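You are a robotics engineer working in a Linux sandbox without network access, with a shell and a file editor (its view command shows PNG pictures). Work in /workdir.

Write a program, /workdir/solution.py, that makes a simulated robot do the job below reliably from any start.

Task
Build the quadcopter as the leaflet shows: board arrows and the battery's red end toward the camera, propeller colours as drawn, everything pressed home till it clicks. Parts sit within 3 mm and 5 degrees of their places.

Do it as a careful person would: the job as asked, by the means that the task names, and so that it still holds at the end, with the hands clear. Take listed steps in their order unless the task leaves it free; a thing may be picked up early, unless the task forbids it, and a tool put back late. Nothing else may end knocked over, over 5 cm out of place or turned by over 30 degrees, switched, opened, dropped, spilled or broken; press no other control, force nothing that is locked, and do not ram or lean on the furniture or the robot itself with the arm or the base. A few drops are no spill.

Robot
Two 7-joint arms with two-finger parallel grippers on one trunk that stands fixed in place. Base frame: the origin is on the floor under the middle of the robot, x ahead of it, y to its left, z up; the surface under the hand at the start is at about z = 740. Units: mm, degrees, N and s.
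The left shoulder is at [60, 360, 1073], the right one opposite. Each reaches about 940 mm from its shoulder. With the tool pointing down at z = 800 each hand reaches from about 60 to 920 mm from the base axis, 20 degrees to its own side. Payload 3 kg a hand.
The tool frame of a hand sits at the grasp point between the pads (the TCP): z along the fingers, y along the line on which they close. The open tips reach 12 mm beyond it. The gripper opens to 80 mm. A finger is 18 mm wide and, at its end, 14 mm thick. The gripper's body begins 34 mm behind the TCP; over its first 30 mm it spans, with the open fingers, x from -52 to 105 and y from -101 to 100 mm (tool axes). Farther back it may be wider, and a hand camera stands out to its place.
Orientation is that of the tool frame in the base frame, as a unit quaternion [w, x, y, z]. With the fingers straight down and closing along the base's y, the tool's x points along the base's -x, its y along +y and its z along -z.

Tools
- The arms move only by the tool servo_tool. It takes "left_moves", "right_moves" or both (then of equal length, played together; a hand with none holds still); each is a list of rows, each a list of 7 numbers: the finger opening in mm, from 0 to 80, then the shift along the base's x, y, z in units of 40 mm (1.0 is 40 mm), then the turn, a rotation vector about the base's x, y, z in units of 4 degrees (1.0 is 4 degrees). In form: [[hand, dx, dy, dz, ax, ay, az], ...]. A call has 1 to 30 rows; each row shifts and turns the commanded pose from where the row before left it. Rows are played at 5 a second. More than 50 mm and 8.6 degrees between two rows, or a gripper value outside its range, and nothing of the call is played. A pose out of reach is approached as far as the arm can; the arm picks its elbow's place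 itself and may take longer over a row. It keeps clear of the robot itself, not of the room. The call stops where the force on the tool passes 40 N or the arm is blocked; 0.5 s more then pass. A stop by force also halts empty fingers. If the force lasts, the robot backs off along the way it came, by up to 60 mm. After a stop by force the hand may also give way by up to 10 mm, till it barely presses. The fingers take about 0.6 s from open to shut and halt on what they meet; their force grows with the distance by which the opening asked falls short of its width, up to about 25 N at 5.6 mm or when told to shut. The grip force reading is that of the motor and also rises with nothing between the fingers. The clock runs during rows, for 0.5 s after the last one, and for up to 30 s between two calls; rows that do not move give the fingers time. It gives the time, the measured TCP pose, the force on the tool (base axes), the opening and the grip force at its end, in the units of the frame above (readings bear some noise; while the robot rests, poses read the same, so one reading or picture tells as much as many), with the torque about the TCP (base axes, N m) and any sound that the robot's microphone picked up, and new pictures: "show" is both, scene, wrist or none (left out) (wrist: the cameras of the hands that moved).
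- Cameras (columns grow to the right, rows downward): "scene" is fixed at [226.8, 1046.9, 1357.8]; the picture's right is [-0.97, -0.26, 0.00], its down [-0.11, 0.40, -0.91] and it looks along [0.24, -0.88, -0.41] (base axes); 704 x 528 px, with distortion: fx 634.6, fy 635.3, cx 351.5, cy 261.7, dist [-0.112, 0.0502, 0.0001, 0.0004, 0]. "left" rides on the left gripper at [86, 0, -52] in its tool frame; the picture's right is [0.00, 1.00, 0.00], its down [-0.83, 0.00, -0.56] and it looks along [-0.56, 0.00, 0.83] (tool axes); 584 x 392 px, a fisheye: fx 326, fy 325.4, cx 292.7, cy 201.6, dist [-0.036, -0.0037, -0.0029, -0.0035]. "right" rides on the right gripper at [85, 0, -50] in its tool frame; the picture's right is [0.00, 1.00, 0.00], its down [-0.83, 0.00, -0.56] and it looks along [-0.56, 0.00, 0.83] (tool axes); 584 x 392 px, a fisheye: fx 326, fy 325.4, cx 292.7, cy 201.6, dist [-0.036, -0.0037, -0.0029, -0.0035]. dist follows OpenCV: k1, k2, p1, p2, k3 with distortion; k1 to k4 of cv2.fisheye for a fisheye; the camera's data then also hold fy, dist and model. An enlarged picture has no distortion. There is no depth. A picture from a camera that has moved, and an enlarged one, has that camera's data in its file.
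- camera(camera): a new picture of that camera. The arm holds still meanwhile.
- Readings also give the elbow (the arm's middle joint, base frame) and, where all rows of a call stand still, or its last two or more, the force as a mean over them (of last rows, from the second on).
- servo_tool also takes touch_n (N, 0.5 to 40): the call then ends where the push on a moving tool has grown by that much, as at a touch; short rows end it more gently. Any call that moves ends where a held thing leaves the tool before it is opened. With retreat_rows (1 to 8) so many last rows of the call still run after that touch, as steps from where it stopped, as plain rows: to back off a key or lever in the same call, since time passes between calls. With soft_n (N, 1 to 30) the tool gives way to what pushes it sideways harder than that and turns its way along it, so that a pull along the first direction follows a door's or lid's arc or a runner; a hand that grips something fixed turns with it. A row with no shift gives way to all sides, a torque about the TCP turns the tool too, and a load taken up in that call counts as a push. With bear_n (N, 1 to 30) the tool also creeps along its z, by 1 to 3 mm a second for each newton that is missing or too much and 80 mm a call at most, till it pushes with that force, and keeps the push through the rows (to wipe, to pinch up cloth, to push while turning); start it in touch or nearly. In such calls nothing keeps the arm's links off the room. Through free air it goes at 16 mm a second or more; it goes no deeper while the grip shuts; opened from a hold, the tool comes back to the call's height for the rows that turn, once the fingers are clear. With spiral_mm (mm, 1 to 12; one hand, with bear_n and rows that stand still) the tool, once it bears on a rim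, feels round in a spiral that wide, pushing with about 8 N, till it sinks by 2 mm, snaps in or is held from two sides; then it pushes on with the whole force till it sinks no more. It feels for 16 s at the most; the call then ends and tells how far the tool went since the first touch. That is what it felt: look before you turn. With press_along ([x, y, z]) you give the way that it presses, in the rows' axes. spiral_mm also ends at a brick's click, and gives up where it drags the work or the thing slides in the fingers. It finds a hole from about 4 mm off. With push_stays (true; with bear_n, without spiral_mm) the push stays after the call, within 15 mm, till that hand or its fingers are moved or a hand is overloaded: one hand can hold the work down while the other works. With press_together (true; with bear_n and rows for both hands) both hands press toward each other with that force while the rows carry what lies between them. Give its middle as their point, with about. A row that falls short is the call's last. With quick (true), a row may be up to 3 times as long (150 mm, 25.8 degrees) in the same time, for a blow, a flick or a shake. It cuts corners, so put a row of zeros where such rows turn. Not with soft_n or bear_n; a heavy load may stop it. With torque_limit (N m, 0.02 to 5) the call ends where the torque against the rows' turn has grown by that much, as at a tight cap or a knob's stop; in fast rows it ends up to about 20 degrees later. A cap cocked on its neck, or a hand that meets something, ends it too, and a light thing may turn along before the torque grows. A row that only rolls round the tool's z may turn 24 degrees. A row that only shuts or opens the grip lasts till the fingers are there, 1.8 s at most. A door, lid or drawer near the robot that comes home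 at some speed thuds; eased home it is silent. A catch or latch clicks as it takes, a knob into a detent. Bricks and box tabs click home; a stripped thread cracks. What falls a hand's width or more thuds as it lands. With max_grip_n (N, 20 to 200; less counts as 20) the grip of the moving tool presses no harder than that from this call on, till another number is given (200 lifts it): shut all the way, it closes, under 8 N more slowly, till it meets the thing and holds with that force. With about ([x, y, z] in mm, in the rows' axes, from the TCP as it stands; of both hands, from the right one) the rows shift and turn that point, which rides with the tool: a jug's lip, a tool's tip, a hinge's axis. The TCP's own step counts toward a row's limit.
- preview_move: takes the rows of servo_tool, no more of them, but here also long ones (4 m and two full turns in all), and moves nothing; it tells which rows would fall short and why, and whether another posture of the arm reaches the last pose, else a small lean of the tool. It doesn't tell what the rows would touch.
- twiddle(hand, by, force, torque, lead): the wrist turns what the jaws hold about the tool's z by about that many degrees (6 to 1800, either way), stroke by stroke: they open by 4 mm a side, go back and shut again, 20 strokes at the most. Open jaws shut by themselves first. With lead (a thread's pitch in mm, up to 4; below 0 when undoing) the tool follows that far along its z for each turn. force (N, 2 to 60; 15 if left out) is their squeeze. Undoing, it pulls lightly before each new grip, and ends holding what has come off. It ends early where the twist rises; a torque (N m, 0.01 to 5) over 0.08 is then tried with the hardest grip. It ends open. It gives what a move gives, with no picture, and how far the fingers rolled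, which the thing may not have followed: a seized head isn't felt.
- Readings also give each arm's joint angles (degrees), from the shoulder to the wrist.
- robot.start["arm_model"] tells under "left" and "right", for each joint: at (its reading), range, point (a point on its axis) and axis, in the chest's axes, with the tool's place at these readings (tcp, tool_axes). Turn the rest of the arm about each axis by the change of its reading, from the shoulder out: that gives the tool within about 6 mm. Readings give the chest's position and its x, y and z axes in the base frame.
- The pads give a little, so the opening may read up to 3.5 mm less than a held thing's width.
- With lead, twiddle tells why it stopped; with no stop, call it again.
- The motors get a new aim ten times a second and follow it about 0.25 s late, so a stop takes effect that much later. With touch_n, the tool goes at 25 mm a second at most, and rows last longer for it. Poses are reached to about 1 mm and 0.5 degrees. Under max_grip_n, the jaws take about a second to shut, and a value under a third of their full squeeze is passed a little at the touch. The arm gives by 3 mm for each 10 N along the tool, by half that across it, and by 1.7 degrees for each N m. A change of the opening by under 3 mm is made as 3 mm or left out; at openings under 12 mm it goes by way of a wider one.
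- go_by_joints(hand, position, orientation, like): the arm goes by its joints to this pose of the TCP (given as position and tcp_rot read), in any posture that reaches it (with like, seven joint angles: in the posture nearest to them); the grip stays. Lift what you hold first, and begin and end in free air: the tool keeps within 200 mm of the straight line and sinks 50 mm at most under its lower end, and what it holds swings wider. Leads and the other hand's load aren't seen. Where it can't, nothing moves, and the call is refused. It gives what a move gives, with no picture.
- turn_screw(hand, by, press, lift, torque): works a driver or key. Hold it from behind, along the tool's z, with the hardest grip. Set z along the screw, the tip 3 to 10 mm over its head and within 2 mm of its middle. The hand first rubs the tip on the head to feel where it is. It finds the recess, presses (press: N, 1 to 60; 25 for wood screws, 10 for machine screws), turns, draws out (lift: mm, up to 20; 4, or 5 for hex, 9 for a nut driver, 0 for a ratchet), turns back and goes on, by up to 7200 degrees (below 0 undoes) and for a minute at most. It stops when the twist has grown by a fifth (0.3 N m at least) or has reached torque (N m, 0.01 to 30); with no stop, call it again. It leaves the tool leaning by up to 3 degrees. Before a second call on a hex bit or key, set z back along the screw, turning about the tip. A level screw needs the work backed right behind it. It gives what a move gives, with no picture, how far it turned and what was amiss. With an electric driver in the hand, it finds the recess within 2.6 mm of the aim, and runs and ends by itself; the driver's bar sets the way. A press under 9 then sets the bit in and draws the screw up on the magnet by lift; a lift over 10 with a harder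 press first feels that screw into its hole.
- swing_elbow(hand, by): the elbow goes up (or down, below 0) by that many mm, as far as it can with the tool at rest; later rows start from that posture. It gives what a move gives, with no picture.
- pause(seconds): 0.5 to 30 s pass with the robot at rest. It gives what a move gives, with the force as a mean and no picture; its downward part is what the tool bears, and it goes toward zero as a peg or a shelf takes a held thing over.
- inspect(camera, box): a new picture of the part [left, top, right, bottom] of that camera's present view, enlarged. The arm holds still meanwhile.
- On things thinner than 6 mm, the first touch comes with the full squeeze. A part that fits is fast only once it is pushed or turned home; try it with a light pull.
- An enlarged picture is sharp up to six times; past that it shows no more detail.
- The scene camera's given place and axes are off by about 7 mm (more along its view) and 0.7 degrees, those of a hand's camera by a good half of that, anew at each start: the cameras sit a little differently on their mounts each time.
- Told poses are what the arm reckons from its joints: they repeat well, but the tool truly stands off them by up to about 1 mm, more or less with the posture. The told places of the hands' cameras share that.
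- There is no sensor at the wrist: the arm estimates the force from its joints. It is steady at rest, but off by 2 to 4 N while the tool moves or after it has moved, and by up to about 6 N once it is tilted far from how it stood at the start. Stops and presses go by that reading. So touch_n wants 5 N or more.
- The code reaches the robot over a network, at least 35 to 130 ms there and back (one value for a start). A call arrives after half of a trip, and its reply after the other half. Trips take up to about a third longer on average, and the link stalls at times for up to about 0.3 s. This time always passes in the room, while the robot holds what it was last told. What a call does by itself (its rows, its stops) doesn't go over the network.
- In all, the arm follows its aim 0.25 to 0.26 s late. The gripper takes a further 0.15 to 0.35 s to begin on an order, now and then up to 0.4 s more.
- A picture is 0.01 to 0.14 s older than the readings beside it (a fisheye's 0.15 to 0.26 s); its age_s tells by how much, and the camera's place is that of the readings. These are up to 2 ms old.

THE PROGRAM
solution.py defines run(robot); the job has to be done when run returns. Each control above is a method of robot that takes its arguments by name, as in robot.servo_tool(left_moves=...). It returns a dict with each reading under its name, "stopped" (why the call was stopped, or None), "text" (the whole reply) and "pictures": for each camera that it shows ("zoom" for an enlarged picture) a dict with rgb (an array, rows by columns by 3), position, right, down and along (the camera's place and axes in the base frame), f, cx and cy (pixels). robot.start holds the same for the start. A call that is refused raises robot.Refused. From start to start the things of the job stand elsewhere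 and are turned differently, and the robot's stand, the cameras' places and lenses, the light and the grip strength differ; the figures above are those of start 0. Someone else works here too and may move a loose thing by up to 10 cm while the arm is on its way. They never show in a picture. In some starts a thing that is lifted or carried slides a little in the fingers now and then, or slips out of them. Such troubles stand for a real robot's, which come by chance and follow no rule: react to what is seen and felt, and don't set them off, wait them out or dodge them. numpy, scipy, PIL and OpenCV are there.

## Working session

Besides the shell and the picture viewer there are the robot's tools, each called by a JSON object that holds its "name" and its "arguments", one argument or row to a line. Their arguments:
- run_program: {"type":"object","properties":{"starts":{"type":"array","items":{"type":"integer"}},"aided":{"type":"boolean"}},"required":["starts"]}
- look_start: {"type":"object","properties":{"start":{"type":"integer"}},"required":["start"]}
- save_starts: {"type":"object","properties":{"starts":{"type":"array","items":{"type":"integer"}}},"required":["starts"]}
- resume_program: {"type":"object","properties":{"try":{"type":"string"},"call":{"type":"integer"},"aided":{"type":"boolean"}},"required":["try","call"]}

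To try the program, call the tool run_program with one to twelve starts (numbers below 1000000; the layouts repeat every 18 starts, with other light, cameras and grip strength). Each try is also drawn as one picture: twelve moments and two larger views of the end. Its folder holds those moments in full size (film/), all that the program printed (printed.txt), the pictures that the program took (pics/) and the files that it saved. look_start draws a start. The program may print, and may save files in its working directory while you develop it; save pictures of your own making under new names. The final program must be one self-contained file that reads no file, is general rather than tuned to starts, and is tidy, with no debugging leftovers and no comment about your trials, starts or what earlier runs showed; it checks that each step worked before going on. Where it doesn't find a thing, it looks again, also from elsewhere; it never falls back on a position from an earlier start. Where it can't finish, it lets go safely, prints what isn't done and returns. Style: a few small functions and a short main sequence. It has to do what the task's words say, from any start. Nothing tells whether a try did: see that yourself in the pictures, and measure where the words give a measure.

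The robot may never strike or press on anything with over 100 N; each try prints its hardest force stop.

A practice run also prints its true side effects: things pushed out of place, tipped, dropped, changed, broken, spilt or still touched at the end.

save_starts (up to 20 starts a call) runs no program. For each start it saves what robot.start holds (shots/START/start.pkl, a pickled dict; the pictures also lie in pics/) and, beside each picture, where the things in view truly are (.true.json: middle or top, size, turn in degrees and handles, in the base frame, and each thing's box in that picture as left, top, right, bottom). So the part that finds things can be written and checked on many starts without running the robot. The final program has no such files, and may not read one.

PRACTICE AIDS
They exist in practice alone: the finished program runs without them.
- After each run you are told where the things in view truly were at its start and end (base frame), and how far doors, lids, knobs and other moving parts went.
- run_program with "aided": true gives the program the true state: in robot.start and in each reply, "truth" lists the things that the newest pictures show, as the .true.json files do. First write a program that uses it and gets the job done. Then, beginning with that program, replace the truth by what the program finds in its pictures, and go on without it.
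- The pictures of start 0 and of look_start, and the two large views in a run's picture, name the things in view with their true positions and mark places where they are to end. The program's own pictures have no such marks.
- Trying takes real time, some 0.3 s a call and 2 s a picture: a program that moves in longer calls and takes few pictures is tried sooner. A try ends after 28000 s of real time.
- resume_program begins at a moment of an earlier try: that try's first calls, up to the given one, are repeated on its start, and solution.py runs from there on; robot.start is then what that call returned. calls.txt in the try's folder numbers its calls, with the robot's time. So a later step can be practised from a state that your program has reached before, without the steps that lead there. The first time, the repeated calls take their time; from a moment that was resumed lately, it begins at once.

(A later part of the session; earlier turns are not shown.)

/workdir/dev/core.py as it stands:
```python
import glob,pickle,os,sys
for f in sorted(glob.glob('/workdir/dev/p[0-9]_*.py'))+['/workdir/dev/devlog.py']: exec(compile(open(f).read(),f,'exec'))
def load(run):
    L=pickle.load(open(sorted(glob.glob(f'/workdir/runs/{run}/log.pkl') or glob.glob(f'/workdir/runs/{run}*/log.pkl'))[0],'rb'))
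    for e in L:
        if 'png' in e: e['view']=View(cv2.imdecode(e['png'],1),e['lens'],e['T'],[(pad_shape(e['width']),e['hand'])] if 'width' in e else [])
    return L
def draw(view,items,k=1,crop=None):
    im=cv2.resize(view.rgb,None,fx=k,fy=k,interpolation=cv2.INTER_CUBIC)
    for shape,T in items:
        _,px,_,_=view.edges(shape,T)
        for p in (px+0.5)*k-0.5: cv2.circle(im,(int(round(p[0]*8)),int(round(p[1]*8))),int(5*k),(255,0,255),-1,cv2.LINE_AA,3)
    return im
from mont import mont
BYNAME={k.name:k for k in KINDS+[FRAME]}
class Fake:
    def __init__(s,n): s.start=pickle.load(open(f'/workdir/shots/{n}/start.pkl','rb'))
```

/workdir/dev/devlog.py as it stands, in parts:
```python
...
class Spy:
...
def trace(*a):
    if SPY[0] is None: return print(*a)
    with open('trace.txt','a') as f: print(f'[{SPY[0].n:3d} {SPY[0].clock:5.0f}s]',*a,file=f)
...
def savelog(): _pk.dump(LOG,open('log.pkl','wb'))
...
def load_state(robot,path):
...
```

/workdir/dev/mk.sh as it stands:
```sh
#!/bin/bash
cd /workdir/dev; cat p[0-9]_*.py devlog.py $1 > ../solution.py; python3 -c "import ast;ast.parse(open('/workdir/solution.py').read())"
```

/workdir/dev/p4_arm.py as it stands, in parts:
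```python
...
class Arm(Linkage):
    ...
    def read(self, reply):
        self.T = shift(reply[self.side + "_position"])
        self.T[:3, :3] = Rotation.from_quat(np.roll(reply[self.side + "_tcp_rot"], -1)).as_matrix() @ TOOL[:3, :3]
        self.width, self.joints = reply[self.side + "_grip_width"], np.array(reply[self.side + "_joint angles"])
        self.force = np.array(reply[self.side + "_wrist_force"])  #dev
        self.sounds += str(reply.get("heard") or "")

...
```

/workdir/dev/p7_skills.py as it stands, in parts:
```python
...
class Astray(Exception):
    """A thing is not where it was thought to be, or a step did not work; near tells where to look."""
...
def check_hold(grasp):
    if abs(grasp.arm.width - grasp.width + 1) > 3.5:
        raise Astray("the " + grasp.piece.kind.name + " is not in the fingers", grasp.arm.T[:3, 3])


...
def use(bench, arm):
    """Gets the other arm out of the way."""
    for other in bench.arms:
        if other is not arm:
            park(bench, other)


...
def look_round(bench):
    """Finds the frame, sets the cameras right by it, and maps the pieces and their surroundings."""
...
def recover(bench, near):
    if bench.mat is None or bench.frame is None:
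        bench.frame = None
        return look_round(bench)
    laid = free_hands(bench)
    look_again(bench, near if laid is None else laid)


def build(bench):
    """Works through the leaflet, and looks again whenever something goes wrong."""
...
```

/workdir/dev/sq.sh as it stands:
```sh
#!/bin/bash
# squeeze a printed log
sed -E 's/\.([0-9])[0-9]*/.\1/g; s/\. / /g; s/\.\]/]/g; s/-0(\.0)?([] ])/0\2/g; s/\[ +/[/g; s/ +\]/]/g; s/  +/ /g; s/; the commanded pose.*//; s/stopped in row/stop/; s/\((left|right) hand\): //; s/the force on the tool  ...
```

```bash
cd /workdir/dev; cat p5_room.py p6_plan.py devlog.py e10.py
```

```text
# ---------------------------------------------------------------- keeping clear of things

def sheet(x, y, z, step=4.0):
    """Points on a box given by its (low, high) ranges: its underside and its four sides."""
    axes = [np.linspace(low, high, int((high - low) / step) + 2) for low, high in (x, y, z)]
    grid = np.stack(np.meshgrid(*axes), -1).reshape(-1, 3)
    return grid[np.isin(grid[:, 0], x) | np.isin(grid[:, 1], y) | (grid[:, 2] == z[0])]


FINGER = np.vstack([sheet((-9, 9), (0, 15), (-9, 6), 3), sheet((-6.5, 6.5), (0, 15), (-12, -11), 3),
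                    sheet((-11, 11), (4, 22), (8, 14)), sheet((-12, 12), (0, 29), (20, 30))])
BODY = np.vstack([sheet((-22, 22), (-104, 104), (31, 40), 8), sheet((-34, 34), (-106, 106), (55, 110), 14),
                  sheet((24, 55), (-17, 17), (38, 78), 8), sheet((-92, -72), (-17, 17), (31, 40), 8),
                  sheet((-108, -30), (-17, 17), (46, 76), 8), sheet((-50, 50), (-85, 85), (110, 160), 25),
                  sheet((-55, 55), (-55, 55), (160, 290), 28)])
PLAY = 11    # how much wider than a part the fingers open
JOINT = lathe([(35, -50), (55, -28), (62, 0)], corners=10)


def hand_points(opening):
    finger = FINGER + [0, opening / 2, 0]
    return np.vstack([finger, finger * [1, -1, 1], BODY])


def arm_points(arm, T, *riders):
    """Points on the forearm, and those that ride on the hand, for a pose of the hand."""
    wrist, elbow = arm.posture(T)[3:]
    return np.vstack([apply(T, np.vstack(riders))] + [JOINT + wrist + (elbow - wrist) * k for k in (0, 0.2, 0.4)])


class Relief:
    """The height of whatever stands on the table, in cells of 1 mm."""

    def __init__(self, ground, solids):
        heights = np.full(EXTENT, TABLE, np.float32)
        for solid in sorted(solids, key=lambda solid: solid[:, 2].max()):
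            footprint = cv2.convexHull(np.round(solid[:, 1::-1] - CORNER[::-1]).astype(np.int32))
            cv2.fillConvexPoly(heights, footprint, float(solid[:, 2].max()))
        heights = np.maximum(heights, ground)
        self.heights = {margin: cv2.dilate(heights, np.ones((2 * margin + 1,) * 2, np.uint8)) for margin in (1, 6)}
        self.costs = {}

    def under(self, points, margin=1):
        cells = np.clip(np.round(points[..., :2] - CORNER).astype(int), 0, np.array(EXTENT) - 1)
        return self.heights[margin][cells[..., 0], cells[..., 1]]

    def clearance(self, points, margin=1):
        """How far the points could sink before one of them comes within the margin of something."""
        return np.min(points[:, 2] - self.under(points, margin))

    def cost(self, arm, T, width):
        """How awkward a pose of the hand round something so wide is; infinite where the arm can't take it."""
        key = arm.side, width, *np.round(T[:3] * [50, 50, 50, 2]).ravel()
        if key not in self.costs:
            self.costs[key], ease = np.inf, min(arm.ease(T), arm.ease(pose(z=50) @ T))
            points = arm_points(arm, T, hand_points(width), hand_points(min(width + PLAY, 80))) if ease > 0 else None
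            if ease > 0 and self.clearance(points) > 0.2:
                self.costs[key] = (lean_cost(T) + max(0, 30 - ease) + 12 * (self.clearance(points, 6) < 0.2)
                                   + 0.04 * abs(arm.posture(T)[2] + 45))
        return self.costs[key]


def lean_cost(T):
    return 0.03 * np.degrees(np.arccos(min(T[2, 2], 1))) ** 2


def solids_at(shape, T):
    return [apply(T, solid) for solid in shape.solids + shape.lines]


class Piece:
    """A loose part and where it lies."""

    def __init__(self, kind, T):
        self.kind, self.T = kind, T


class Bench:
    """What is known of the table: the frame with the parts in it, the loose pieces, and what else stands there."""

    def __init__(self, arms):
        self.arms, self.frame, self.built = arms, None, FRAME.shape
        self.steps, self.fitted, self.loose, self.held = [list(step) for step in STEPS], [], [], None
        self.mat, self.ground = None, TABLE

    def seats(self):
        """The (kind, seat) pairs still open in the leaflet's present step."""
        return next((step for step in self.steps if step), [])

    def missing(self, kind):
        wanted = sum(other is kind for step in self.steps for other, _ in step)
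        return wanted - sum(piece.kind is kind for piece in self.loose)

    def fit(self, kind, seat):
        self.seats()[:] = [(other, T) for other, T in self.seats() if not np.allclose(T[:3, 3], seat[:3, 3])]
        self.fitted.append((kind, seat))
        self.built = Shape(self.built.solids + [apply(seat, solid) for solid in kind.shape.solids],
                           self.built.lines + [apply(seat, line) for line in kind.shape.lines], 1.5)

    def relief(self, without=None):
        solids = [] if self.frame is None else solids_at(self.built, self.frame)
        for piece in self.loose:
            solids += solids_at(piece.kind.shape, piece.T) if piece is not without else []
        return Relief(self.ground, solids)

    def claimed(self, point):
        """Whether a known part lies at this point."""
        known = [(piece.kind, piece.T) for piece in self.loose] + [(kind, self.frame @ T) for kind, T in self.fitted]
        return any(np.linalg.norm((apply(T, kind.patch[:3]) - point)[:2]) < kind.patch[3] + 8 for kind, T in known)


# ---------------------------------------------------------------- planning grasps and ways

TILTS = (0, 12, -12, 21, -21, -27, 32, 40)


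class Grasp:
    """An arm's hold on a piece: the hand's pose in the piece's own frame (G), and the width between the pads."""

    def __init__(self, arm, piece, G, width):
        self.arm, self.piece, self.G, self.width = arm, piece, G, width

    def cost(self, relief, T):
        return relief.cost(self.arm, T @ self.G, self.width)

    def load(self):
        """The piece's corners in the hand's frame."""
        return apply(inv(self.G), self.piece.kind.shape.points)


def grasps(arms, piece, holds):
    """The ways to take a piece by these holds, the upright ones first."""
    corners = apply(piece.T, piece.kind.shape.corners)
    for tilt, (point, line, width, tip), flip in itertools.product(TILTS, holds, (0, 180)):
        line, pad, a = piece.T[:3, :3] @ line, apply(piece.T, point), np.radians(abs(tilt))
        floor = corners[np.linalg.norm((corners - pad)[:, :2], axis=1) < width / 2 + 20, 2].min()
        if abs(line[2]) < 0.2:
            pad[2] = max(pad[2], floor + tip + 9 * (np.cos(a) + np.sin(a)))
            hand = pose(*pad, np.degrees(np.arctan2(-line[0], line[1])) + flip, tilt) @ pose(z=3)
            yield from (Grasp(arm, piece, inv(piece.T) @ hand, width) for arm in arms)


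def best_turn(relief, grasp, frame, seat):
    """The cost and the seat, turned the way that suits the hand best."""
    seats = [seat @ pose(yaw=turn) for turn in grasp.piece.kind.turns]
    return min(((grasp.cost(relief, frame @ turned), turned) for turned in seats), key=lambda option: option[0])


def plan_direct(bench, piece, seat):
    """The cheapest (cost, grasp, seat) that brings a piece to its seat in one go."""
    relief, best = bench.relief(piece), (np.inf, None, None)
    for grasp in grasps(bench.arms, piece, piece.kind.holds):
        if lean_cost(piece.T @ grasp.G) < best[0] and grasp.cost(relief, piece.T) < best[0]:
            cost, turned = best_turn(relief, grasp, bench.frame, seat)
            best = min(best, (cost + grasp.cost(relief, piece.T), grasp, turned), key=lambda option: option[0])
    return best


def free_spots(bench, relief, radius):
    """Bare places on the mat, those that both hands reach best first."""
    spots = sorted(itertools.product(range(380, 740, 30), range(-330, 340, 30)), key=lambda s: np.hypot(s[0] - 480, s[1]))
    disc = np.vstack([ring(r, TABLE + 1) for r in np.linspace(0, radius, 9)])
    return [spot for spot in spots if relief.clearance(disc + [*spot, 0], 6) > 0
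            and np.mean(bench.mat[tuple(np.int32((disc[:, :2] + spot - CORNER).T / 2))]) > 0.9]


def laid_at(piece, spot, yaw):
    """The piece's pose when it is moved to a spot on the table and turned."""
    middle, floor = apply(piece.T, piece.kind.shape.middle), apply(piece.T, piece.kind.shape.corners)[:, 2].min()
    return pose(*spot, TABLE, yaw) @ pose(*-middle[:2], -floor) @ piece.T


def plan_relay(bench, piece, seat):
    """The cheapest (cost, grasp, pose) that puts a piece down where it can then be taken for its seat."""
    relief, kind, best = bench.relief(piece), piece.kind, (np.inf, None, None)

    def cheapest(options):
        return sorted((option for option in options if option[0] < np.inf), key=lambda option: option[0])[:10]

    firsts = cheapest((grasp.cost(relief, piece.T) + extra, grasp) for holds, extra in ((kind.holds, 0), (kind.spare, 25))
                      for grasp in grasps(bench.arms, piece, holds))
    seconds = cheapest((best_turn(relief, grasp, bench.frame, seat)[0], grasp) for grasp in grasps(bench.arms, piece, kind.holds))
    for count, spot in enumerate(free_spots(bench, relief, kind.shape.radius + 18) if firsts and seconds else []):
        for yaw in range(0, 360, 30):
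            T = laid_at(piece, spot, yaw)
            onward = min(cost + grasp.cost(relief, T) for cost, grasp in seconds) + 20
            if onward < best[0]:
                best = min(best, *((onward + cost + grasp.cost(relief, T), grasp, T) for cost, grasp in firsts),
                           key=lambda option: option[0])
        if count > 3 and best[0] < np.inf:
            break
    return best


def plan_press(bench, kind, seat):
    """The arm and the pose in which the finger tips stand on a fitted part."""
    relief, top, options = bench.relief(), apply(bench.frame @ seat, [0, 0, kind.top]), []
    for arm, tilt, yaw in itertools.product(bench.arms, TILTS[:5], range(0, 360, 15)):
        T = pose(*top, heading(bench.frame[:3, 0]) + yaw, tilt) @ pose(-5 * np.sign(tilt), 0, 12)
        detour = np.linalg.norm((T - arm.T)[:3, 3]) / 10 + np.linalg.norm(untwist(inv(T) @ arm.T)[3:]) * 15
        options.append((relief.cost(arm, pose(z=2) @ T, 12) + lean_cost(T) + detour, arm, T))
    return min(options, key=lambda option: option[0])


def way_over(arm, relief, stops, riders, gap):
    """Poses in short steps through the stops, raised where need be to stay the gap over everything."""
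    path = stops[:1] + [T for a, b in zip(stops, stops[1:]) for T in arm.between(a, b, 11, 2.8)]
    clouds = [arm_points(arm, T, *riders) for T in path]
    room = np.array([max(relief.clearance(cloud, 6), relief.clearance(cloud) - 50) for cloud in clouds])
    room = np.minimum(room, [cloud[:, 2].min() - TABLE - 24 for cloud in clouds])
    level, index = np.array([T[2, 3] for T in path]), np.arange(len(path))
    apart = np.maximum(np.abs(index - index[:, None]) - 2, 0)
    heights = np.max(np.minimum(level + np.maximum(gap - room, 0), 1200) - 9 * apart, 1)
    return [shift([0, 0, max(0, high - low)]) @ T for T, high, low in zip(path, heights, level)]


def walk(arm, path, opening):
    """Follows a path in free air, and swings the elbow back first where it would stray too far."""
    for _ in range(4):
        count = arm.safe_steps(arm.joints, path, arm.room)
        if count == len(path):
            break
        if not arm.play(path[:max(count - 4, 0)], opening):
            return False
        path = path[max(count - 4, 0):]
        series = max(arm.swings(arm.joints, arm.aim), key=lambda series: (
            arm.safe_steps(series[-1], [arm.aim] + path, arm.room - 10), -abs(series[-1][2])))
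        if arm.safe_steps(series[-1], [arm.aim] + path, arm.room) <= arm.safe_steps(arm.joints, path, arm.room) + 1:
            break
        trace("walk", arm.side, count, len(path), len(series), desc(arm.aim), arm.joints, series[-1])  #dev
        arm.swing(series)
    return arm.play(path, opening)


def travel(arm, relief, goal, load=None, opening=None):
    """Brings the hand to a pose in free air, low with a load.  Tells whether nothing stopped it."""
    riders = [hand_points(max(arm.width, opening or 0))] + ([] if load is None else [load])
    gap, pace, ways = (25, 3, []) if load is None else (12, 2, [])
    for pull in (0, 0.3, 0.6):
        inner = [pose(*pull * ([440, 60 * arm.sign] - T[:2, 3])) @ T for T in (arm.aim, goal) if pull]
        path = way_over(arm, relief, [arm.aim, *inner, goal], riders, gap)
        ways.append((max(T[2, 3] for T in path) + 80 * pull - 20 * min(0, *map(arm.ease, path)), path))
    path = min(ways, key=lambda way: way[0])[1]
    path = arm.between(arm.aim, path[0], 11 * pace) + path[pace::pace] + path[-1:] + arm.between(path[-1], goal, 11 * pace)
    return walk(arm, path + [goal], opening)


# ---- development logging
import pickle as _pk, time as _time
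np.set_printoptions(precision=2, suppress=True, linewidth=170)
LOG=[]; SPY=[None]
def desc(T): return np.r_[T[:3,3],Rotation.from_matrix(T[:3,:3]).as_euler('ZYX',degrees=True)]
class Spy:
    def __init__(s,r): s._r=r; s.start=r.start; s.Refused=r.Refused; s.n=0; s.truth={}; s.clock=0; s.note(r.start); SPY[0]=s
    def note(s,rep):
        if rep.get('truth'): s.truth=rep['truth']
        s.clock=rep.get('clock',s.clock)
    def __getattr__(s,name):
        f=getattr(s._r,name)
        def g(**k):
            rep=f(**k); s.n+=1; s.note(rep)
            return rep
        return g
def trace(*a):
    if SPY[0] is None: return print(*a)
    with open('trace.txt','a') as f: print(f'[{SPY[0].n:3d} {SPY[0].clock:5.0f}s]',*a,file=f)
def tell(arm,reply,miss,limits):
    ref=getattr(arm,'ref',None)
    if reply['stopped'] or reply.get('heard') or 'bear_n' in limits or ref is not None or np.linalg.norm(miss[:3])>2:
        extra=[l for l in reply['text'].split('\n') if not l.startswith(('left','right','chest','clock','stops so far'))]
        trace('   ',arm.side[0],{k:v for k,v in limits.items() if k!='press_along'},'d',(arm.T-ref)[:3,3] if ref is not None else '', 'miss',miss[:3],'F',arm.force,'w',arm.width,extra)
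def note(tag,view,support,T,start,arm,**k):
    if tag!='survey': trace('  ',tag,round(support,2),'' if T is None else desc(T) if start is T else desc(inv(start)@T))
    LOG.append(dict(tag=tag,n=SPY[0].n,png=cv2.imencode('.jpg',view.rgb,[cv2.IMWRITE_JPEG_QUALITY,97])[1],lens={a:b for a,b in view.lens.items() if a!='rgb'},T=view.T,fit=T,start=start,support=support,hand=arm.T,width=arm.width,side=arm.side,**k))
def savelog(): _pk.dump(LOG,open('log.pkl','wb'))
def from_truth(bench,things):
    K={'green':GREEN,'purple':PURPLE,'black':CAMERA,'yellow':BATTERY,'red':CANOPY,'white':AERIAL,'orange':ORANGE,'blue':BLUE}
    for t in things:
        n=t['name']; x,y,z=t['centre']
        if 'frame' in n: bench.frame=pose(x,y,740,t['yaw'])@pose(4); continue
        k=MOTOR if n=='quadcopter motor' else K.get(n.split()[0])
        if k is None or 'peg' in n or 'leaflet' in n: continue
        T=pose(x,y,round(t['foot_top_z'][0]),t['yaw'])
        if k is CAMERA: T=T@pose(-5.5)
        if k is AERIAL: T=pose(x,y,747.2,t["yaw"]-97,85.3)@pose(z=-35.1)
        bench.loose.append(Piece(k,T))
def shot_truth(s):
    import json; T={}
    for c in ['scene','left','right']:
        for t in json.load(open(f'/workdir/shots/{s}/pics/000_{c}.true.json'))['things']: T[(t['name'],tuple(t['centre']))]=t
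    return list(T.values())
MOST=4
def save_state(b):
    A=[{k:v for k,v in a.__dict__.items() if k!='robot'} for a in b.arms]
    _pk.dump(dict(arms=A,frame=b.frame,fitted=[(k.name,S) for k,S in b.fitted],loose=[(p.kind.name,p.T) for p in b.loose],mat=np.packbits(b.mat),ground=cv2.imencode('.png',np.uint16(b.ground))[1]),open(f'state_{SPY[0].n}.pkl','wb'))
def load_state(robot,path):
    d=_pk.load(open(path,'rb')); K={k.name:k for k in KINDS}; arms=[]
    for a in d['arms']: arm=Arm.__new__(Arm); arm.__dict__.update(a); arm.robot=robot; arms.append(arm)
    b=Bench(arms); b.frame=d['frame']; b.loose=[Piece(K[n],T) for n,T in d['loose']]; b.mat=np.unpackbits(d['mat'])[:550*850].reshape(550,850)>0; b.ground=np.float32(cv2.imdecode(d['ground'],-1))
    for n,S in d['fitted']:
        b.steps.sort(key=lambda st:not any(k.name==n for k,_ in st)); b.fit(K[n],S)
    b.steps.sort(key=lambda st:[i for i,s in enumerate(STEPS) if not st or any(k is st[0][0] for k,_ in s)][0])
    return b


def run(robot):
    robot=Spy(robot); b=Bench([Arm(robot,'left'),Arm(robot,'right')])
    try:
        for a in b.arms: a.move(pose(*a.T[:2,3],1120),pose(330,a.sign*350,1130))
        build(b); use(b,None)
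        print('left',[k.name for st in b.steps for k,_ in st],'cpu',round(_time.process_time()))
    finally: savelog()
```

```bash
cd /workdir/dev; cat p7_skills.py; tail -40 ../runs/013_start2/calls.txt | cut -c1-220
```

```text
# ---------------------------------------------------------------- looking closely

class Astray(Exception):
    """A thing is not where it was thought to be, or a step did not work; near tells where to look."""

    def __init__(self, message, near):
        super().__init__(message)
        self.near = np.array(near[:2])


def around(shape, T, margin):
    return np.vstack([apply(T, shape.corners) + step for step in margin * np.r_[np.eye(3), -np.eye(3)]])


def see_frame(bench, arm, *blockers):
    """Measures the frame again."""
    view = arm.picture(around(bench.built, bench.frame, 8), blockers)
    slack = [3, 3, 0.7, 0.2, 0.2, 2]
    T, support = refine([view], bench.built, bench.frame, slack, (3, 2, 1.2, 0.7, 0.5))
    if support < 0.68:
        other = locate(view, bench.built, turned(bench.frame, FRAME.shape, range(-9, 10, 3)), 25, slack, detail=1.0)
        T, support = max((T, support), other, key=lambda fit: fit[1])
    note("frame", view, support, T, bench.frame, arm)  #dev
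    if support < 0.56:
        raise Astray("the frame has moved", bench.frame[:3, 3])
    bench.frame = T


def see_piece(bench, arm, piece):
    """Measures a loose piece again."""
    view = arm.picture(around(piece.kind.shape, piece.T, 14), [(bench.built, bench.frame)])
    T, support = identify(view, piece.kind, apply(piece.T, piece.kind.patch[:3]), 13, piece.T)
    note("piece " + piece.kind.name, view, support, T, piece.T, arm)  #dev
    if support < 0.6:
        raise Astray("the " + piece.kind.name + " has moved", piece.T[:3, 3])
    piece.T = T @ pose(yaw=heading(T[:3, :2].T @ piece.T[:3, 0])) if piece.kind is MOTOR else T


def check_hold(grasp):
    if abs(grasp.arm.width - grasp.width + 1) > 3.5:
        raise Astray("the " + grasp.piece.kind.name + " is not in the fingers", grasp.arm.T[:3, 3])


def see_load(grasp):
    """Measures how the piece sits in the fingers."""
    arm, shape = grasp.arm, grasp.piece.kind.shape
    check_hold(grasp)
    view = arm.picture(around(shape, arm.T @ inv(grasp.G), 8))
    start, slack, spans = arm.T @ inv(grasp.G), [2, 2, 2, 2, 2, 2], (2, 1.2, 0.7, 0.4, 0.25)
    T, support = refine([view], shape, start, slack, spans)
    if support < 0.72:
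        guesses = [arm.T @ pose(0.56 * depth, 0, -0.83 * depth, pitch=pitch) @ inv(grasp.G)
                   for depth in (-6, -3, 0, 3, 6) for pitch in range(-18, 19, 6)]
        other = refine([view], shape, locate(view, shape, guesses, 8, slack, False, 3.0)[0], slack, spans)
        T, support = max((T, support), other, key=lambda fit: fit[1])
    note("load " + grasp.piece.kind.name, view, support, T, start, arm)  #dev
    if support < 0.5:
        raise Astray("the " + grasp.piece.kind.name + " sits askew in the fingers", arm.T[:3, 3])
    grasp.G = inv(T) @ arm.T


def see_seat(bench, arm, kind, seat):
    """How far a part stands off its seat, in mm and in degrees of lean; infinite if it is not seen there."""
    place = bench.frame @ seat
    view = arm.picture(around(kind.shape, place, 12), [(bench.built, bench.frame)])
    T, support = refine([view], kind.shape, place, [1, 1, 2, 2, 2, 3], (3, 2, 1.2, 0.7, 0.4))
    note("seat " + kind.name, view, support, T, place, arm)  #dev
    return (np.linalg.norm((T - place)[:3, 3]), angle(T[:3, 2], place[:3, 2])) if support > 0.55 else (np.inf, np.inf)


# ---------------------------------------------------------------- looking round

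def park(bench, arm):
    goal = pose(330, 350 * arm.sign, 1130)
    if np.linalg.norm((arm.T - goal)[:3, 3]) > 20:
        travel(arm, bench.relief(), goal)


def use(bench, arm):
    """Gets the other arm out of the way."""
    for other in bench.arms:
        if other is not arm:
            park(bench, other)


def zoom_in(arm, kind, spot, shape):
    reach = 1.3 * kind.patch[3] + 6 + 20 * (kind is FRAME)
    size = np.linalg.norm(shape.corners - kind.patch[:3], axis=1).max() + reach / 2
    view = arm.picture(spot + np.r_[ring(size, -12), ring(size, 25)])
    T, support = identify(view, kind, spot, reach, shape=shape)
    note("spot " + kind.name, view, support, T, T, arm, spot=spot)  #dev
    return T, support


def scan(bench, arm):
    """Looks from where the arm stands for whatever is missing.  Gives the chart of that view."""
    view = arm.picture()
    note("survey", view, 0, None, None, arm)  #dev
    chart = Chart(view)
    for spot in chart.spots(FRAME)[:3]:
        if bench.frame is None:
            T, support = zoom_in(arm, FRAME, spot, bench.built)
            bench.frame = T if support > 0.58 else None
    for kind in KINDS if bench.frame is not None and arm.calibrated else []:
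        spots, misses = (spot for spot in chart.spots(kind) if not bench.claimed(spot)), 0
        while bench.missing(kind) > 0 and misses < 3 and (spot := next(spots, None)) is not None:
            T, support = zoom_in(arm, kind, spot, kind.shape)
            if support > 0.68 and not bench.claimed(apply(T, kind.patch[:3])):
                bench.loose.append(Piece(kind, T))
            else:
                misses += 1
    return chart


def stands(bench, arm, offset=0):
    """Poses high over the arm's own half of the table."""
    x = (600 if bench.frame is None else bench.frame[0, 3]) - offset
    near, far = np.clip([x - 130, x + 40], 380, 680)
    return [pose(a, arm.sign * (b + offset) - 15, 1085, 0, pitch)
            for a, b, pitch in [(far, 40, 12), (near, 40, 25), (near, 290, 25), (far, 290, 12)]]


def survey(bench, arm, offset=0, done=lambda: False):
    """Scans from one stand after the other.  Gives the charts."""
    charts = []
    for stand in stands(bench, arm, offset):
        if not done():
            use(bench, arm)
            travel(arm, bench.relief(), stand, opening=80)
            charts.append(scan(bench, arm))
    return charts


def seek(bench, done):
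    """Surveys with one arm and the other, then from other stands, till done."""
    for offset, arm in itertools.product((0, 70), bench.arms):
        survey(bench, arm, offset, done)
    return done()


def calibrate(bench, arm):
    """Finds how the camera really sits on the hand from four views of the frame."""
    relief, middle, told, seen = bench.relief(), apply(bench.frame, [0, 0, DECK]), [], []
    use(bench, arm)
    for yaw, pitch in [(0, 15), (70, 0), (-10, -15), (-85, 0)]:
        poses = [arm.facing(middle, heading(middle - arm.shoulder) + arm.sign * yaw * share, pitch + lean, 250)
                 for share in (1, 0.7, 0.4) for lean in (0, 10, -10, -20)]
        stand = next((T for T in poses if arm.ease(T) > 12), None)
        if stand is not None and travel(arm, relief, stand):
            view = arm.picture(around(FRAME.shape, bench.frame, 22))
            guesses = [shift(depth * unit(middle - view.eye)) @ T for depth in (0, -8, 8, -16, 16)
                       for T in turned(bench.frame, FRAME.shape, (0, -3, 3))]
            start = search(view, FRAME.shape, guesses, 28, 1.0)[0][1]
            T, support = refine([view], FRAME.shape, start, [15, 15, 15, 3, 3, 3], (4, 3, 2, 1.2, 0.7, 0.4))
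            note("calib", view, support, T, bench.frame, arm)  #dev
            if support > 0.6:
                told.append(view.T @ inv(arm.correction))
                seen.append(inv(view.T) @ T)
    marks = np.array([(x, y, 22) for x, y in CUPS] + [(0, 0, 120)])
    level = pose(*bench.frame[:2, 3], TABLE, heading(bench.frame[:3, 0]))

    def misfit(v):
        frame = level @ pose(*v[6:])
        return np.r_[np.ravel([apply(a @ twist(v[:6]) @ b, marks) - apply(frame, marks) for a, b in zip(told, seen)]),
                     2 * v[8], 0.05 * v[:3]]

    fit = least_squares(misfit, np.zeros(10), loss="soft_l1", f_scale=0.7, x_scale=[1, 1, 1, .005, .005, .005, 1, 1, 1, .5])
    trace("calibrated", arm.side, len(seen), fit.x * [1, 1, 1, 57.3, 57.3, 57.3, 1, 1, 1, 1], np.std(fit.fun))  #dev
    if len(seen) < 3 or np.std(fit.fun) > 0.8:
        raise Astray("the frame did not hold still", middle)
    arm.correction, arm.calibrated, bench.frame = twist(fit.x[:6]), True, level @ pose(*fit.x[6:])


def look_round(bench):
    """Finds the frame, sets the cameras right by it, and maps the pieces and their surroundings."""
    charts = []
    if not seek(bench, lambda: bench.frame is not None):
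        raise Astray("the frame is nowhere to be seen", [550, 0])
    for arm in bench.arms:
        if not arm.calibrated:
            calibrate(bench, arm)
        charts += survey(bench, arm)
    bench.mat, bench.ground, wall = read_ground(charts)
    for arm in bench.arms:
        arm.room = np.clip(min([y for y in arm.sign * wall if y > 0], default=700) - 130, 400, 560)
    seek(bench, lambda: not any(map(bench.missing, KINDS)))


# ---------------------------------------------------------------- handling

def take(bench, grasp):
    """Picks a piece up.  Tells False, and leaves it, if a close look shows that this grasp won't do."""
    arm, piece = grasp.arm, grasp.piece
    use(bench, arm)
    travel(arm, bench.relief(), pose(z=45) @ piece.T @ grasp.G, opening=grasp.width + PLAY)
    expected = piece.T @ grasp.G
    see_piece(bench, arm, piece)
    goal = piece.T @ grasp.G
    if np.linalg.norm(untwist(inv(goal) @ expected) * [1, 1, 2, 30, 30, 30]) > 6:
        return False
    if not (arm.settle(pose(z=28) @ goal) and arm.move(goal, stride=5, touch_n=9)):
        raise Astray("something is in the way of the fingers", goal[:3, 3])
    arm.grip(0)
    grasp.G = inv(piece.T) @ arm.T
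    bench.held = grasp
    arm.move(pose(z=18) @ arm.aim, stride=6)
    check_hold(grasp)
    return True


def carry(bench, grasp, goal):
    travel(grasp.arm, bench.relief(grasp.piece), goal, grasp.load())
    check_hold(grasp)


def release(bench, grasp):
    grasp.arm.grip(grasp.width + 8)
    bench.held = None
    grasp.arm.move(pose(z=45) @ grasp.arm.aim, stride=12)


def set_down(bench, grasp, T):
    """Puts the held piece on the table."""
    carry(bench, grasp, pose(z=15) @ T @ grasp.G)
    with suppress(Astray):
        see_load(grasp)
    grasp.arm.move(pose(z=-2) @ T @ grasp.G, stride=2, touch_n=6)
    grasp.piece.T = T
    release(bench, grasp)


def line_up(bench, grasp, seat):
    """Brings the held piece to just over its seat.  Gives the hand's pose for the piece being home."""
    arm, kind = grasp.arm, grasp.piece.kind
    for height in (kind.entry + 6, kind.entry + 2):
        see_load(grasp)
        see_frame(bench, arm, (kind.shape, arm.T @ inv(grasp.G)))
        goal = bench.frame @ seat @ grasp.G
        arm.settle(pose(z=height) @ goal)
    return goal


def lower(grasp, goal):
    """Lowers the held piece gently, and a little aside where it catches.  Tells whether it went in."""
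    arm, entry = grasp.arm, grasp.piece.kind.entry
    ahead = unit(goal[:3, 0] * [1, 1, 0])
    arm.ref = goal  #dev
    for aside in (0, 1, -1, 2, -2):
        if aside:
            arm.move(pose(z=4) @ arm.aim, stride=4)
            arm.settle(shift(aside * ahead + [0, 0, min((arm.aim - goal)[2, 3], entry + 2)]) @ goal)
        arm.move(shift(aside * ahead - [0, 0, 1]) @ goal, stride=1.6, touch_n=6)
        check_hold(grasp)
        if (arm.T - goal)[2, 3] < 2.7:
            return True
        arm.picture(around(grasp.piece.kind.shape, arm.T @ inv(grasp.G), 12))  #dev
    arm.move(pose(z=entry + 10) @ goal, stride=4)
    return False


def put_in(bench, grasp, seat):
    """Brings the held piece into its seat and lets it go."""
    arm, kind = grasp.arm, grasp.piece.kind
    carry(bench, grasp, pose(z=kind.entry + 20) @ bench.frame @ seat @ grasp.G)
    arm.sounds = ""
    if not any(lower(grasp, line_up(bench, grasp, seat)) for _ in range(2)):
        raise Astray("the " + kind.name + " does not go in", arm.T[:3, 3])
    release(bench, grasp)
    arm.ref = None  #dev
    bench.loose.remove(grasp.piece)
    see_frame(bench, arm, (kind.shape, bench.frame @ seat))
    offset, lean = see_seat(bench, arm, kind, seat)
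    if offset > 4 or lean > 10:
        raise Astray("the " + kind.name + " is not in its seat", arm.T[:3, 3])
    bench.fit(kind, seat)


def press_home(bench, kind, seat):
    """Presses a seated part with the finger tips, harder and harder till it clicks."""
    cost, arm, goal = plan_press(bench, kind, seat)
    trace("press", arm.side, round(cost), desc(goal))  #dev
    use(bench, arm)
    travel(arm, bench.relief(), pose(z=16) @ goal, opening=9)
    arm.settle(pose(z=10) @ goal)
    arm.ref = goal  #dev
    arm.move(goal, stride=2, touch_n=6)
    for force in (15, 23, 30):
        if not arm.clicked():
            arm.press(force)
    arm.move(pose(z=45) @ arm.aim, stride=12, opening=9)
    arm.ref = None  #dev
    arm.grip(50)  #dev
    see_frame(bench, arm)
    trace("result", kind.name, "clicked", arm.clicked(), see_seat(bench, arm, kind, seat))  #dev
    arm.sounds = ""


def advance(bench):
    """Puts the easiest piece of the present step in, or where it can be taken for that."""
    plans = [(*plan_direct(bench, piece, seat), piece, seat) for kind, seat in bench.seats()
             for piece in bench.loose if piece.kind is kind]
    if not plans:
        raise Astray("the " + bench.seats()[0][0].name + " is nowhere to be seen", bench.frame[:3, 3])
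    cost, grasp, turned_seat, piece, seat = min(plans, key=lambda plan: plan[0])
    relay = plan_relay(bench, piece, seat) if cost > (150 if piece.kind is AERIAL else 60) else [np.inf]
    if relay[0] < cost:
        trace("== relay", piece.kind.name, round(relay[0]), relay[1].arm.side, desc(piece.T @ relay[1].G), desc(relay[2]))  #dev
        if take(bench, relay[1]):
            set_down(bench, *relay[1:])
    elif grasp is None:
        raise Astray("the " + piece.kind.name + " is out of reach", piece.T[:3, 3])
    else:
        trace("==", piece.kind.name, round(cost), grasp.arm.side, desc(piece.T @ grasp.G), desc(bench.frame @ turned_seat @ grasp.G))  #dev
        if take(bench, grasp):
            put_in(bench, grasp, turned_seat)
            press_home(bench, piece.kind, turned_seat)


# ---------------------------------------------------------------- when something goes wrong

def free_hands(bench):
    """Lifts the hands clear, and lays a piece that is still held on a bare part of the mat."""
    grasp = bench.held
    for arm in bench.arms:
        if arm.T[2, 3] < TABLE + 120:
            arm.move(pose(z=35) @ arm.aim, stride=8)
    if grasp is not None and grasp.arm.width > 2.5:
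        relief = bench.relief(grasp.piece)
        grasp.width = grasp.arm.width + 1
        places = [laid_at(grasp.piece, spot, yaw) for spot in free_spots(bench, relief, grasp.piece.kind.shape.radius + 18)[:25]
                  for yaw in range(0, 360, 45)]
        set_down(bench, grasp, min(places, key=lambda T: grasp.cost(relief, T) + np.linalg.norm((T - grasp.arm.T)[:2, 3]) / 10))
    if grasp is not None:
        bench.loose.remove(grasp.piece)
        bench.held = None
    return grasp.arm.T[:2, 3] if grasp else None


def look_again(bench, near):
    """Forgets what lay near a place and finds it anew, from close by first."""
    relief, spot = bench.relief(), np.r_[near, TABLE]
    options = [(arm, arm.facing(spot, heading(spot - arm.shoulder) + turn, pitch, 300))
               for arm in bench.arms for turn in (0, -40, 40) for pitch in (20, 8, -5)]
    arm, stand = min(options, key=lambda option: relief.cost(*option, 69) - option[1][0, 2] * 30
                     + np.linalg.norm((option[1] - option[0].T)[:3, 3]) / 10)
    use(bench, arm)
    travel(arm, relief, stand, opening=80)
    bench.loose = [piece for piece in bench.loose if np.linalg.norm(piece.T[:2, 3] - near) > 110]
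    try:
        if np.linalg.norm(bench.frame[:2, 3] - near) < 200:
            see_frame(bench, arm)
    except Astray:
        bench.frame = None
    scan(bench, arm)
    if not seek(bench, lambda: bench.frame is not None and not any(map(bench.missing, KINDS))) and bench.frame is None:
        raise Astray("the frame is nowhere to be seen", near)


def recover(bench, near):
    if bench.mat is None or bench.frame is None:
        bench.frame = None
        return look_round(bench)
    laid = free_hands(bench)
    look_again(bench, near if laid is None else laid)


def build(bench):
    """Works through the leaflet, and looks again whenever something goes wrong."""
    trouble, troubles = Astray("nothing has been seen yet", [550, 0]), 0
    for _ in range(70):
        try:
            if trouble:
                recover(bench, trouble.near)
            elif bench.seats():
                save_state(bench)  #dev
                advance(bench)
            trouble = None
        except Astray as error:
            print("Trouble:", error)
            trouble, troubles = error, troubles + 1
            if troubles > MOST:
                return
234 338.9 s inspect
235 339.5 s camera
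236 339.8 s inspect
237 340.2 s inspect
238 340.4 s inspect
239 343.2 s servo_tool
240 343.3 s inspect
241 344.9 s servo_tool
242 345.9 s servo_tool
243 346.9 s servo_tool
244 348.9 s servo_tool
245 350.1 s servo_tool
246 351.7 s servo_tool
247 353.5 s servo_tool
248 355.7 s servo_tool
249 355.8 s inspect
250 356.4 s camera
251 356.6 s inspect
252 357.0 s inspect
253 357.2 s inspect
254 360.0 s servo_tool
255 360.1 s inspect
256 361.7 s servo_tool
257 363.7 s servo_tool
258 364.9 s servo_tool
259 366.5 s servo_tool
260 368.2 s servo_tool
261 370.5 s servo_tool
262 370.6 s inspect
263 371.2 s camera
264 371.4 s inspect
265 371.7 s inspect
266 371.9 s inspect
267 375.0 s servo_tool
268 375.1 s inspect
269 376.6 s servo_tool
270 378.6 s servo_tool
271 379.8 s servo_tool
272 381.4 s servo_tool
273 385.7 s servo_tool
```

```bash
cd /workdir; ls runs/013_start2 | head -30; ls runs/013_start2/pics | tail -20; cat dev/show.py; grep -n "battery" -r shots/2/pics/000_scene.true.json | head -3; python3 - <<'E'
import json
for t in json.load(open('/workdir/shots/2/pics/000_scene.true.json'))['things']:
    if 'batt' in t['name']: print(t)
E
```

```text
calls.txt
film
film.png
log.pkl
pics
printed.txt
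solution.py
state_108.pkl
state_144.pkl
state_209.pkl
state_224.pkl
state_238.pkl
state_253.pkl
state_266.pkl
state_77.pkl
trace.txt
285_zoom.json
285_zoom.png
286_zoom.json
286_zoom.png
287_zoom.json
287_zoom.png
289_zoom.json
289_zoom.png
297_zoom.json
297_zoom.png
298_left.json
298_left.png
299_zoom.json
299_zoom.png
300_zoom.json
300_zoom.png
301_zoom.json
301_zoom.png
303_zoom.json
303_zoom.png
from core import *
L=load(sys.argv[1]); ns=[int(a) for a in sys.argv[4:]]; ims=[]; lab=[]
for e in L:
    if e.get('n') in ns and 'view' in e:
        t=e['tag'].split(' ',1); shape=BYNAME[t[1]].shape if len(t)>1 and t[1] in BYNAME else FRAME.shape
        ims.append(draw(e['view'],[(shape,e['fit'])] if e.get('fit') is not None else [])); lab.append(f"{e['n']} {e['tag']} {e['support']:.2f}")
mont(ims,'/workdir/pics/v.png',int(sys.argv[2]),int(sys.argv[3]),lab)
1:{"time_s": 0.0, "things": [{"name": "quadcopter frame", "centre": [657.0, 54.0, 760.0], "size": [192.0, 198.0, 41.0], "yaw": -91.0, "tilt": 0, "foot_top_z": [740.0, 781.0], "box": [231, 215, 354, 313]}, {"name": "green motor board", "centre": [549.0, -87.0, 745.0], "size": [38.0, 38.0, 10.0], "yaw": -84.0, "tilt": 0, "foot_top_z": [740.0, 750.0], "box": [349, 198, 353, 217]}, {"name": "purple flight board", "centre": [615.0, -196.0, 745.0], "size": [38.0, 38.0, 10.0], "yaw": 134.0, "tilt": 0, "foot_top_z": [740.0, 750.0], "box": [316, 154, 341, 175]}, {"name": "black camera", "centre": [512.0, -261.0, 751.0], "size": [27.0, 19.0, 22.0], "yaw": -114.0, "tilt": 0, "foot_top_z": [740.0, 762.0]}, {"name": "yellow flight battery", "centre": [547.0, 227.0, 750.0], "size": [70.0, 26.0, 21.0], "yaw": -38.0, "tilt": 0, "foot_top_z": [740.0, 761.0], "box": [332, 337, 377, 379]}, {"name": "red canopy", "centre": [710.0, -343.0,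 755.0], "size": [57.0, 51.0, 31.0], "yaw": 11.0, "tilt": 0, "foot_top_z": [740.0, 771.0], "box": [275, 98, 304, 125]}, {"name": "white aerial", "centre": [801.0, 83.0, 747.0], "size": [18.0, 18.0, 71.0], "yaw": 176.0, "tilt": 85, "foot_top_z": [733.0, 761.0], "box": [206, 257, 216, 294]}, {"name": "quadcopter motor", "centre": [504.0, 67.0, 754.0], "size": [28.0, 28.0, 29.0], "yaw": -150.0, "tilt": 0, "foot_top_z": [740.0, 769.0], "box": [374, 264, 384, 283]}, {"name": "quadcopter motor", "centre": [510.0, 157.0, 754.0], "size": [28.0, 28.0, 29.0], "yaw": 94.0, "tilt": 0, "foot_top_z": [740.0, 769.0], "box": [370, 309, 387, 330]}, {"name": "quadcopter motor", "centre": [456.0, -35.0, 754.0], "size": [28.0, 28.0, 29.0], "yaw": -58.0, "tilt": 0, "foot_top_z": [740.0, 769.0]}, {"name": "quadcopter motor", "centre": [549.0, 304.0, 754.0], "size": [28.0, 28.0, 29.0], "yaw": 67.0, "tilt": 0, "foot_top_z": [740.0, 769.0], "box": [342, 395, 360, 416]}, {"name": "orange propeller", "centre": [719.0, -148.0, 768.0], "size": [102.0, 19.0, 9.0], "yaw": -96.0, "tilt": 0, "foot_top_z": [764.0, 773.0], "box": [264, 153, 282, 191]}, {"name": "orange propeller", "centre": [674.0, 305.0, 768.0], "size": [102.0, 19.0, 9.0], "yaw": -100.0, "tilt": 0, "foot_top_z": [764.0, 773.0], "box": [253, 366, 280, 431]}, {"name": "blue propeller", "centre": [773.0, -157.0, 768.0], "size": [102.0, 19.0, 9.0], "yaw": -97.0, "tilt": 0, "foot_top_z": [764.0, 773.0], "box": [238, 149, 254, 187]}, {"name": "blue propeller", "centre": [728.0, 300.0, 768.0], "size": [102.0, 19.0, 9.0], "yaw": -97.0, "tilt": 0, "foot_top_z": [764.0, 773.0], "box": [218, 361, 241, 427]}, {"name": "short peg board", "centre": [746.0, -153.0, 755.0], "size": [120.0, 105.0, 31.0], "yaw": -100.0, "tilt": 0, "foot_top_z": [740.0, 771.0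], "box": [226, 150, 295, 207]}]}
{'name': 'yellow flight battery', 'centre': [547.0, 227.0, 750.0], 'size': [70.0, 26.0, 21.0], 'yaw': -38.0, 'tilt': 0, 'foot_top_z': [740.0, 761.0], 'box': [332, 337, 377, 379]}
```

```bash
cd /workdir/dev; python3 - <<'E'
import re
s=open('p7_skills.py').read()
s=s.replace('''def check_hold(grasp):
    if abs(grasp.arm.width - grasp.width + 1) > 3.5:
''','''def check_hold(grasp):
    if abs(grasp.arm.width - grasp.width + 1) > 3.5:
        trace("width", grasp.arm.width, grasp.width)  #dev
''')
open('p7_skills.py','w').write(s)
E
cat > res.sh <<'E'
#!/bin/bash
# res.sh RUN CALL [MOST]: build a solution that goes on from a saved state
cat > e11.py <<F


MOST=${3:-1}
def run(robot):
    robot=Spy(robot); robot.n=$2; b=load_state(robot,'/workdir/runs/$1/state_$2.pkl')
    try:
        build(b,None); use(b,None)
        print('left',[k.name for st in b.steps for k,_ in st],'cpu',round(_time.process_time()))
    finally: savelog()
F
./mk.sh e11.py
E
chmod +x res.sh; tail -22 p7_skills.py
```

```text
        bench.frame = None
        return look_round(bench)
    laid = free_hands(bench)
    look_again(bench, near if laid is None else laid)


def build(bench):
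    """Works through the leaflet, and looks again whenever something goes wrong."""
    trouble, troubles = Astray("nothing has been seen yet", [550, 0]), 0
    for _ in range(70):
        try:
            if trouble:
                recover(bench, trouble.near)
            elif bench.seats():
                save_state(bench)  #dev
                advance(bench)
            trouble = None
        except Astray as error:
            print("Trouble:", error)
            trouble, troubles = error, troubles + 1
            if troubles > MOST:
                return
```

```bash
cd /workdir; sed -n 205,224p runs/013_start2/calls.txt; ls runs/013_start2/film
```

```text
205 288.6 s servo_tool
206 290.1 s servo_tool
207 291.8 s servo_tool
208 291.9 s inspect
209 292.4 s inspect
210 297.4 s servo_tool
211 303.6 s servo_tool
212 303.7 s inspect
213 305.2 s servo_tool
214 306.2 s servo_tool
215 307.2 s servo_tool
216 309.2 s servo_tool
217 310.4 s servo_tool
218 312.0 s servo_tool
219 313.8 s servo_tool
220 317.7 s servo_tool
221 317.8 s camera
222 318.0 s inspect
223 318.4 s inspect
224 318.5 s inspect
00_0s.png
01_24s.png
02_57s.png
03_73s.png
04_100s.png
05_128s.png
06_152s.png
07_195s.png
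08_231s.png
09_270s.png
10_343s.png
11_386s.png
```

```bash
cd /workdir/dev; python3 - <<'E'
s=open('p7_skills.py').read()
s=s.replace('''    trouble, troubles = Astray("nothing has been seen yet", [550, 0]), 0
''','''    trouble, troubles = None, 0
''').replace('''            if trouble:
                recover(bench, trouble.near)
''','''            if bench.mat is None or bench.frame is None:
                bench.frame = None
                look_round(bench)
            elif trouble:
                recover(bench, trouble.near)
''').replace('''    if bench.mat is None or bench.frame is None:
        bench.frame = None
        return look_round(bench)
    laid''','''    laid''')
open('p7_skills.py','w').write(s)
s=open('res.sh').read().replace('build(b,None)','build(b)'); open('res.sh','w').write(s)
E
./res.sh 013_start2 209 0
```

```text
(no output)
```

{"name": "resume_program", "arguments": {
  "try": "013_start2",
  "call": 209
}}

```text
start 2: the program ran to its end; ended at 318 s after 10 calls; force stops 0; side effects: none; picture: runs/014_start2/film.png
truly, at the start (base frame, mm): quadcopter frame middle [657.0, 54.0, 760.0], turned -91.0 degrees; green motor board middle [549.0, -87.0, 745.0], turned -84.0 degrees; purple flight board middle [615.0, -196.0, 745.0], turned 134.0 degrees; black camera middle [512.0, -261.0, 751.0], turned -114.0 degrees; yellow flight battery middle [547.0, 227.0, 750.0], turned -38.0 degrees; red canopy middle [710.0, -343.0, 755.0], turned 11.0 degrees; white aerial middle [801.0, 83.0, 747.0], turned 176.0 degrees; quadcopter motor middle [504.0, 67.0, 754.0], turned -150.0 degrees; quadcopter motor middle [510.0, 157.0, 754.0], turned 94.0 degrees; quadcopter motor middle [456.0, -35.0, 754.0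], turned -58.0 degrees; quadcopter motor middle [549.0, 304.0, 754.0], turned 67.0 degrees; orange propeller middle [719.0, -148.0, 768.0], turned -96.0 degrees; orange propeller middle [674.0, 305.0, 768.0], turned -100.0 degrees; blue propeller middle [773.0, -157.0, 768.0], turned -97.0 degrees; blue propeller middle [728.0, 300.0, 768.0], turned -97.0 degrees; short peg board middle [746.0, -153.0, 755.0], turned -100.0 degrees
truly, at the end (base frame, mm): quadcopter frame middle [657.0, 53.0, 760.0], turned -91.0 degrees; green motor board middle [656.0, 19.0, 761.0], turned -91.0 degrees; purple flight board middle [656.0, 19.0, 771.0], turned -91.0 degrees; black camera middle [655.0, -33.0, 767.0], turned -91.0 degrees; yellow flight battery middle [613.0, 236.0, 750.0], turned -36.0 degrees; red canopy middle [710.0, -343.0, 755.0], turned 11.0 degrees; white aerial middle [801.0, 83.0, 747.0], turned 176.0 degrees; quadcopter motor middle [504.0, 67.0, 754.0], turned -150.0 degrees; quadcopter motor middle [510.0, 157.0, 754.0], turned 94.0 degrees; quadcopter motor middle [456.0, -35.0, 754.0], turned -58.0 degrees; quadcopter motor middle [549.0, 304.0, 754.0], turned 67.0 degrees; orange propeller middle [719.0, -148.0, 768.0], turned -96.0 degrees; orange propeller middle [674.0, 305.0, 768.0], turned -100.0 degrees; blue propeller middle [773.0, -157.0, 768.0], turned -97.0 degrees; blue propeller middle [728.0, 300.0, 768.0], turned -97.0 degrees
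Trouble: the battery is not in the fingers
left ['battery', 'canopy', 'motor', 'motor', 'motor', 'motor', 'aerial', 'orange propeller', 'blue propeller', 'orange propeller', 'blue propeller'] cpu 1
```

```bash
cd /workdir; cat runs/014_start2/trace.txt | dev/sq.sh; cat runs/014_start2/calls.txt | tail -12; sed -n 222,236p runs/013_start2/calls.txt; cat runs/013_start2/printed.txt
```

```text
[209 292s] == battery 2 right [546.8 225.0 780.8 141.4 0 0] [657.0 86.5 797.6 88.8 -0.1 0.0]
[212 304s] piece battery 0.9 [-0.5 0.6 0.0 -0.1 -0.1 0.0]
[218 312s] width 0.0 26
208 291.9 s inspect
209 292.4 s inspect
210 297.5 s servo_tool
211 303.6 s servo_tool
212 303.7 s inspect
213 305.3 s servo_tool
214 306.3 s servo_tool
215 307.3 s servo_tool
216 309.3 s servo_tool
217 310.5 s servo_tool
218 312.1 s servo_tool
219 317.8 s servo_tool
222 318.0 s inspect
223 318.4 s inspect
224 318.5 s inspect
225 323.8 s servo_tool
226 328.3 s servo_tool
227 328.4 s inspect
228 330.0 s servo_tool
229 332.0 s servo_tool
230 333.2 s servo_tool
231 334.8 s servo_tool
232 336.6 s servo_tool
233 338.8 s servo_tool
234 338.9 s inspect
235 339.5 s camera
236 339.8 s inspect
Trouble: the battery is not in the fingers
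Trouble: the battery is not in the fingers
Trouble: the battery is not in the fingers
Trouble: the battery is not in the fingers
Trouble: the battery is not in the fingers
left ['battery', 'canopy', 'motor', 'motor', 'motor', 'motor', 'aerial', 'orange propeller', 'blue propeller', 'orange propeller', 'blue propeller'] cpu 56
```

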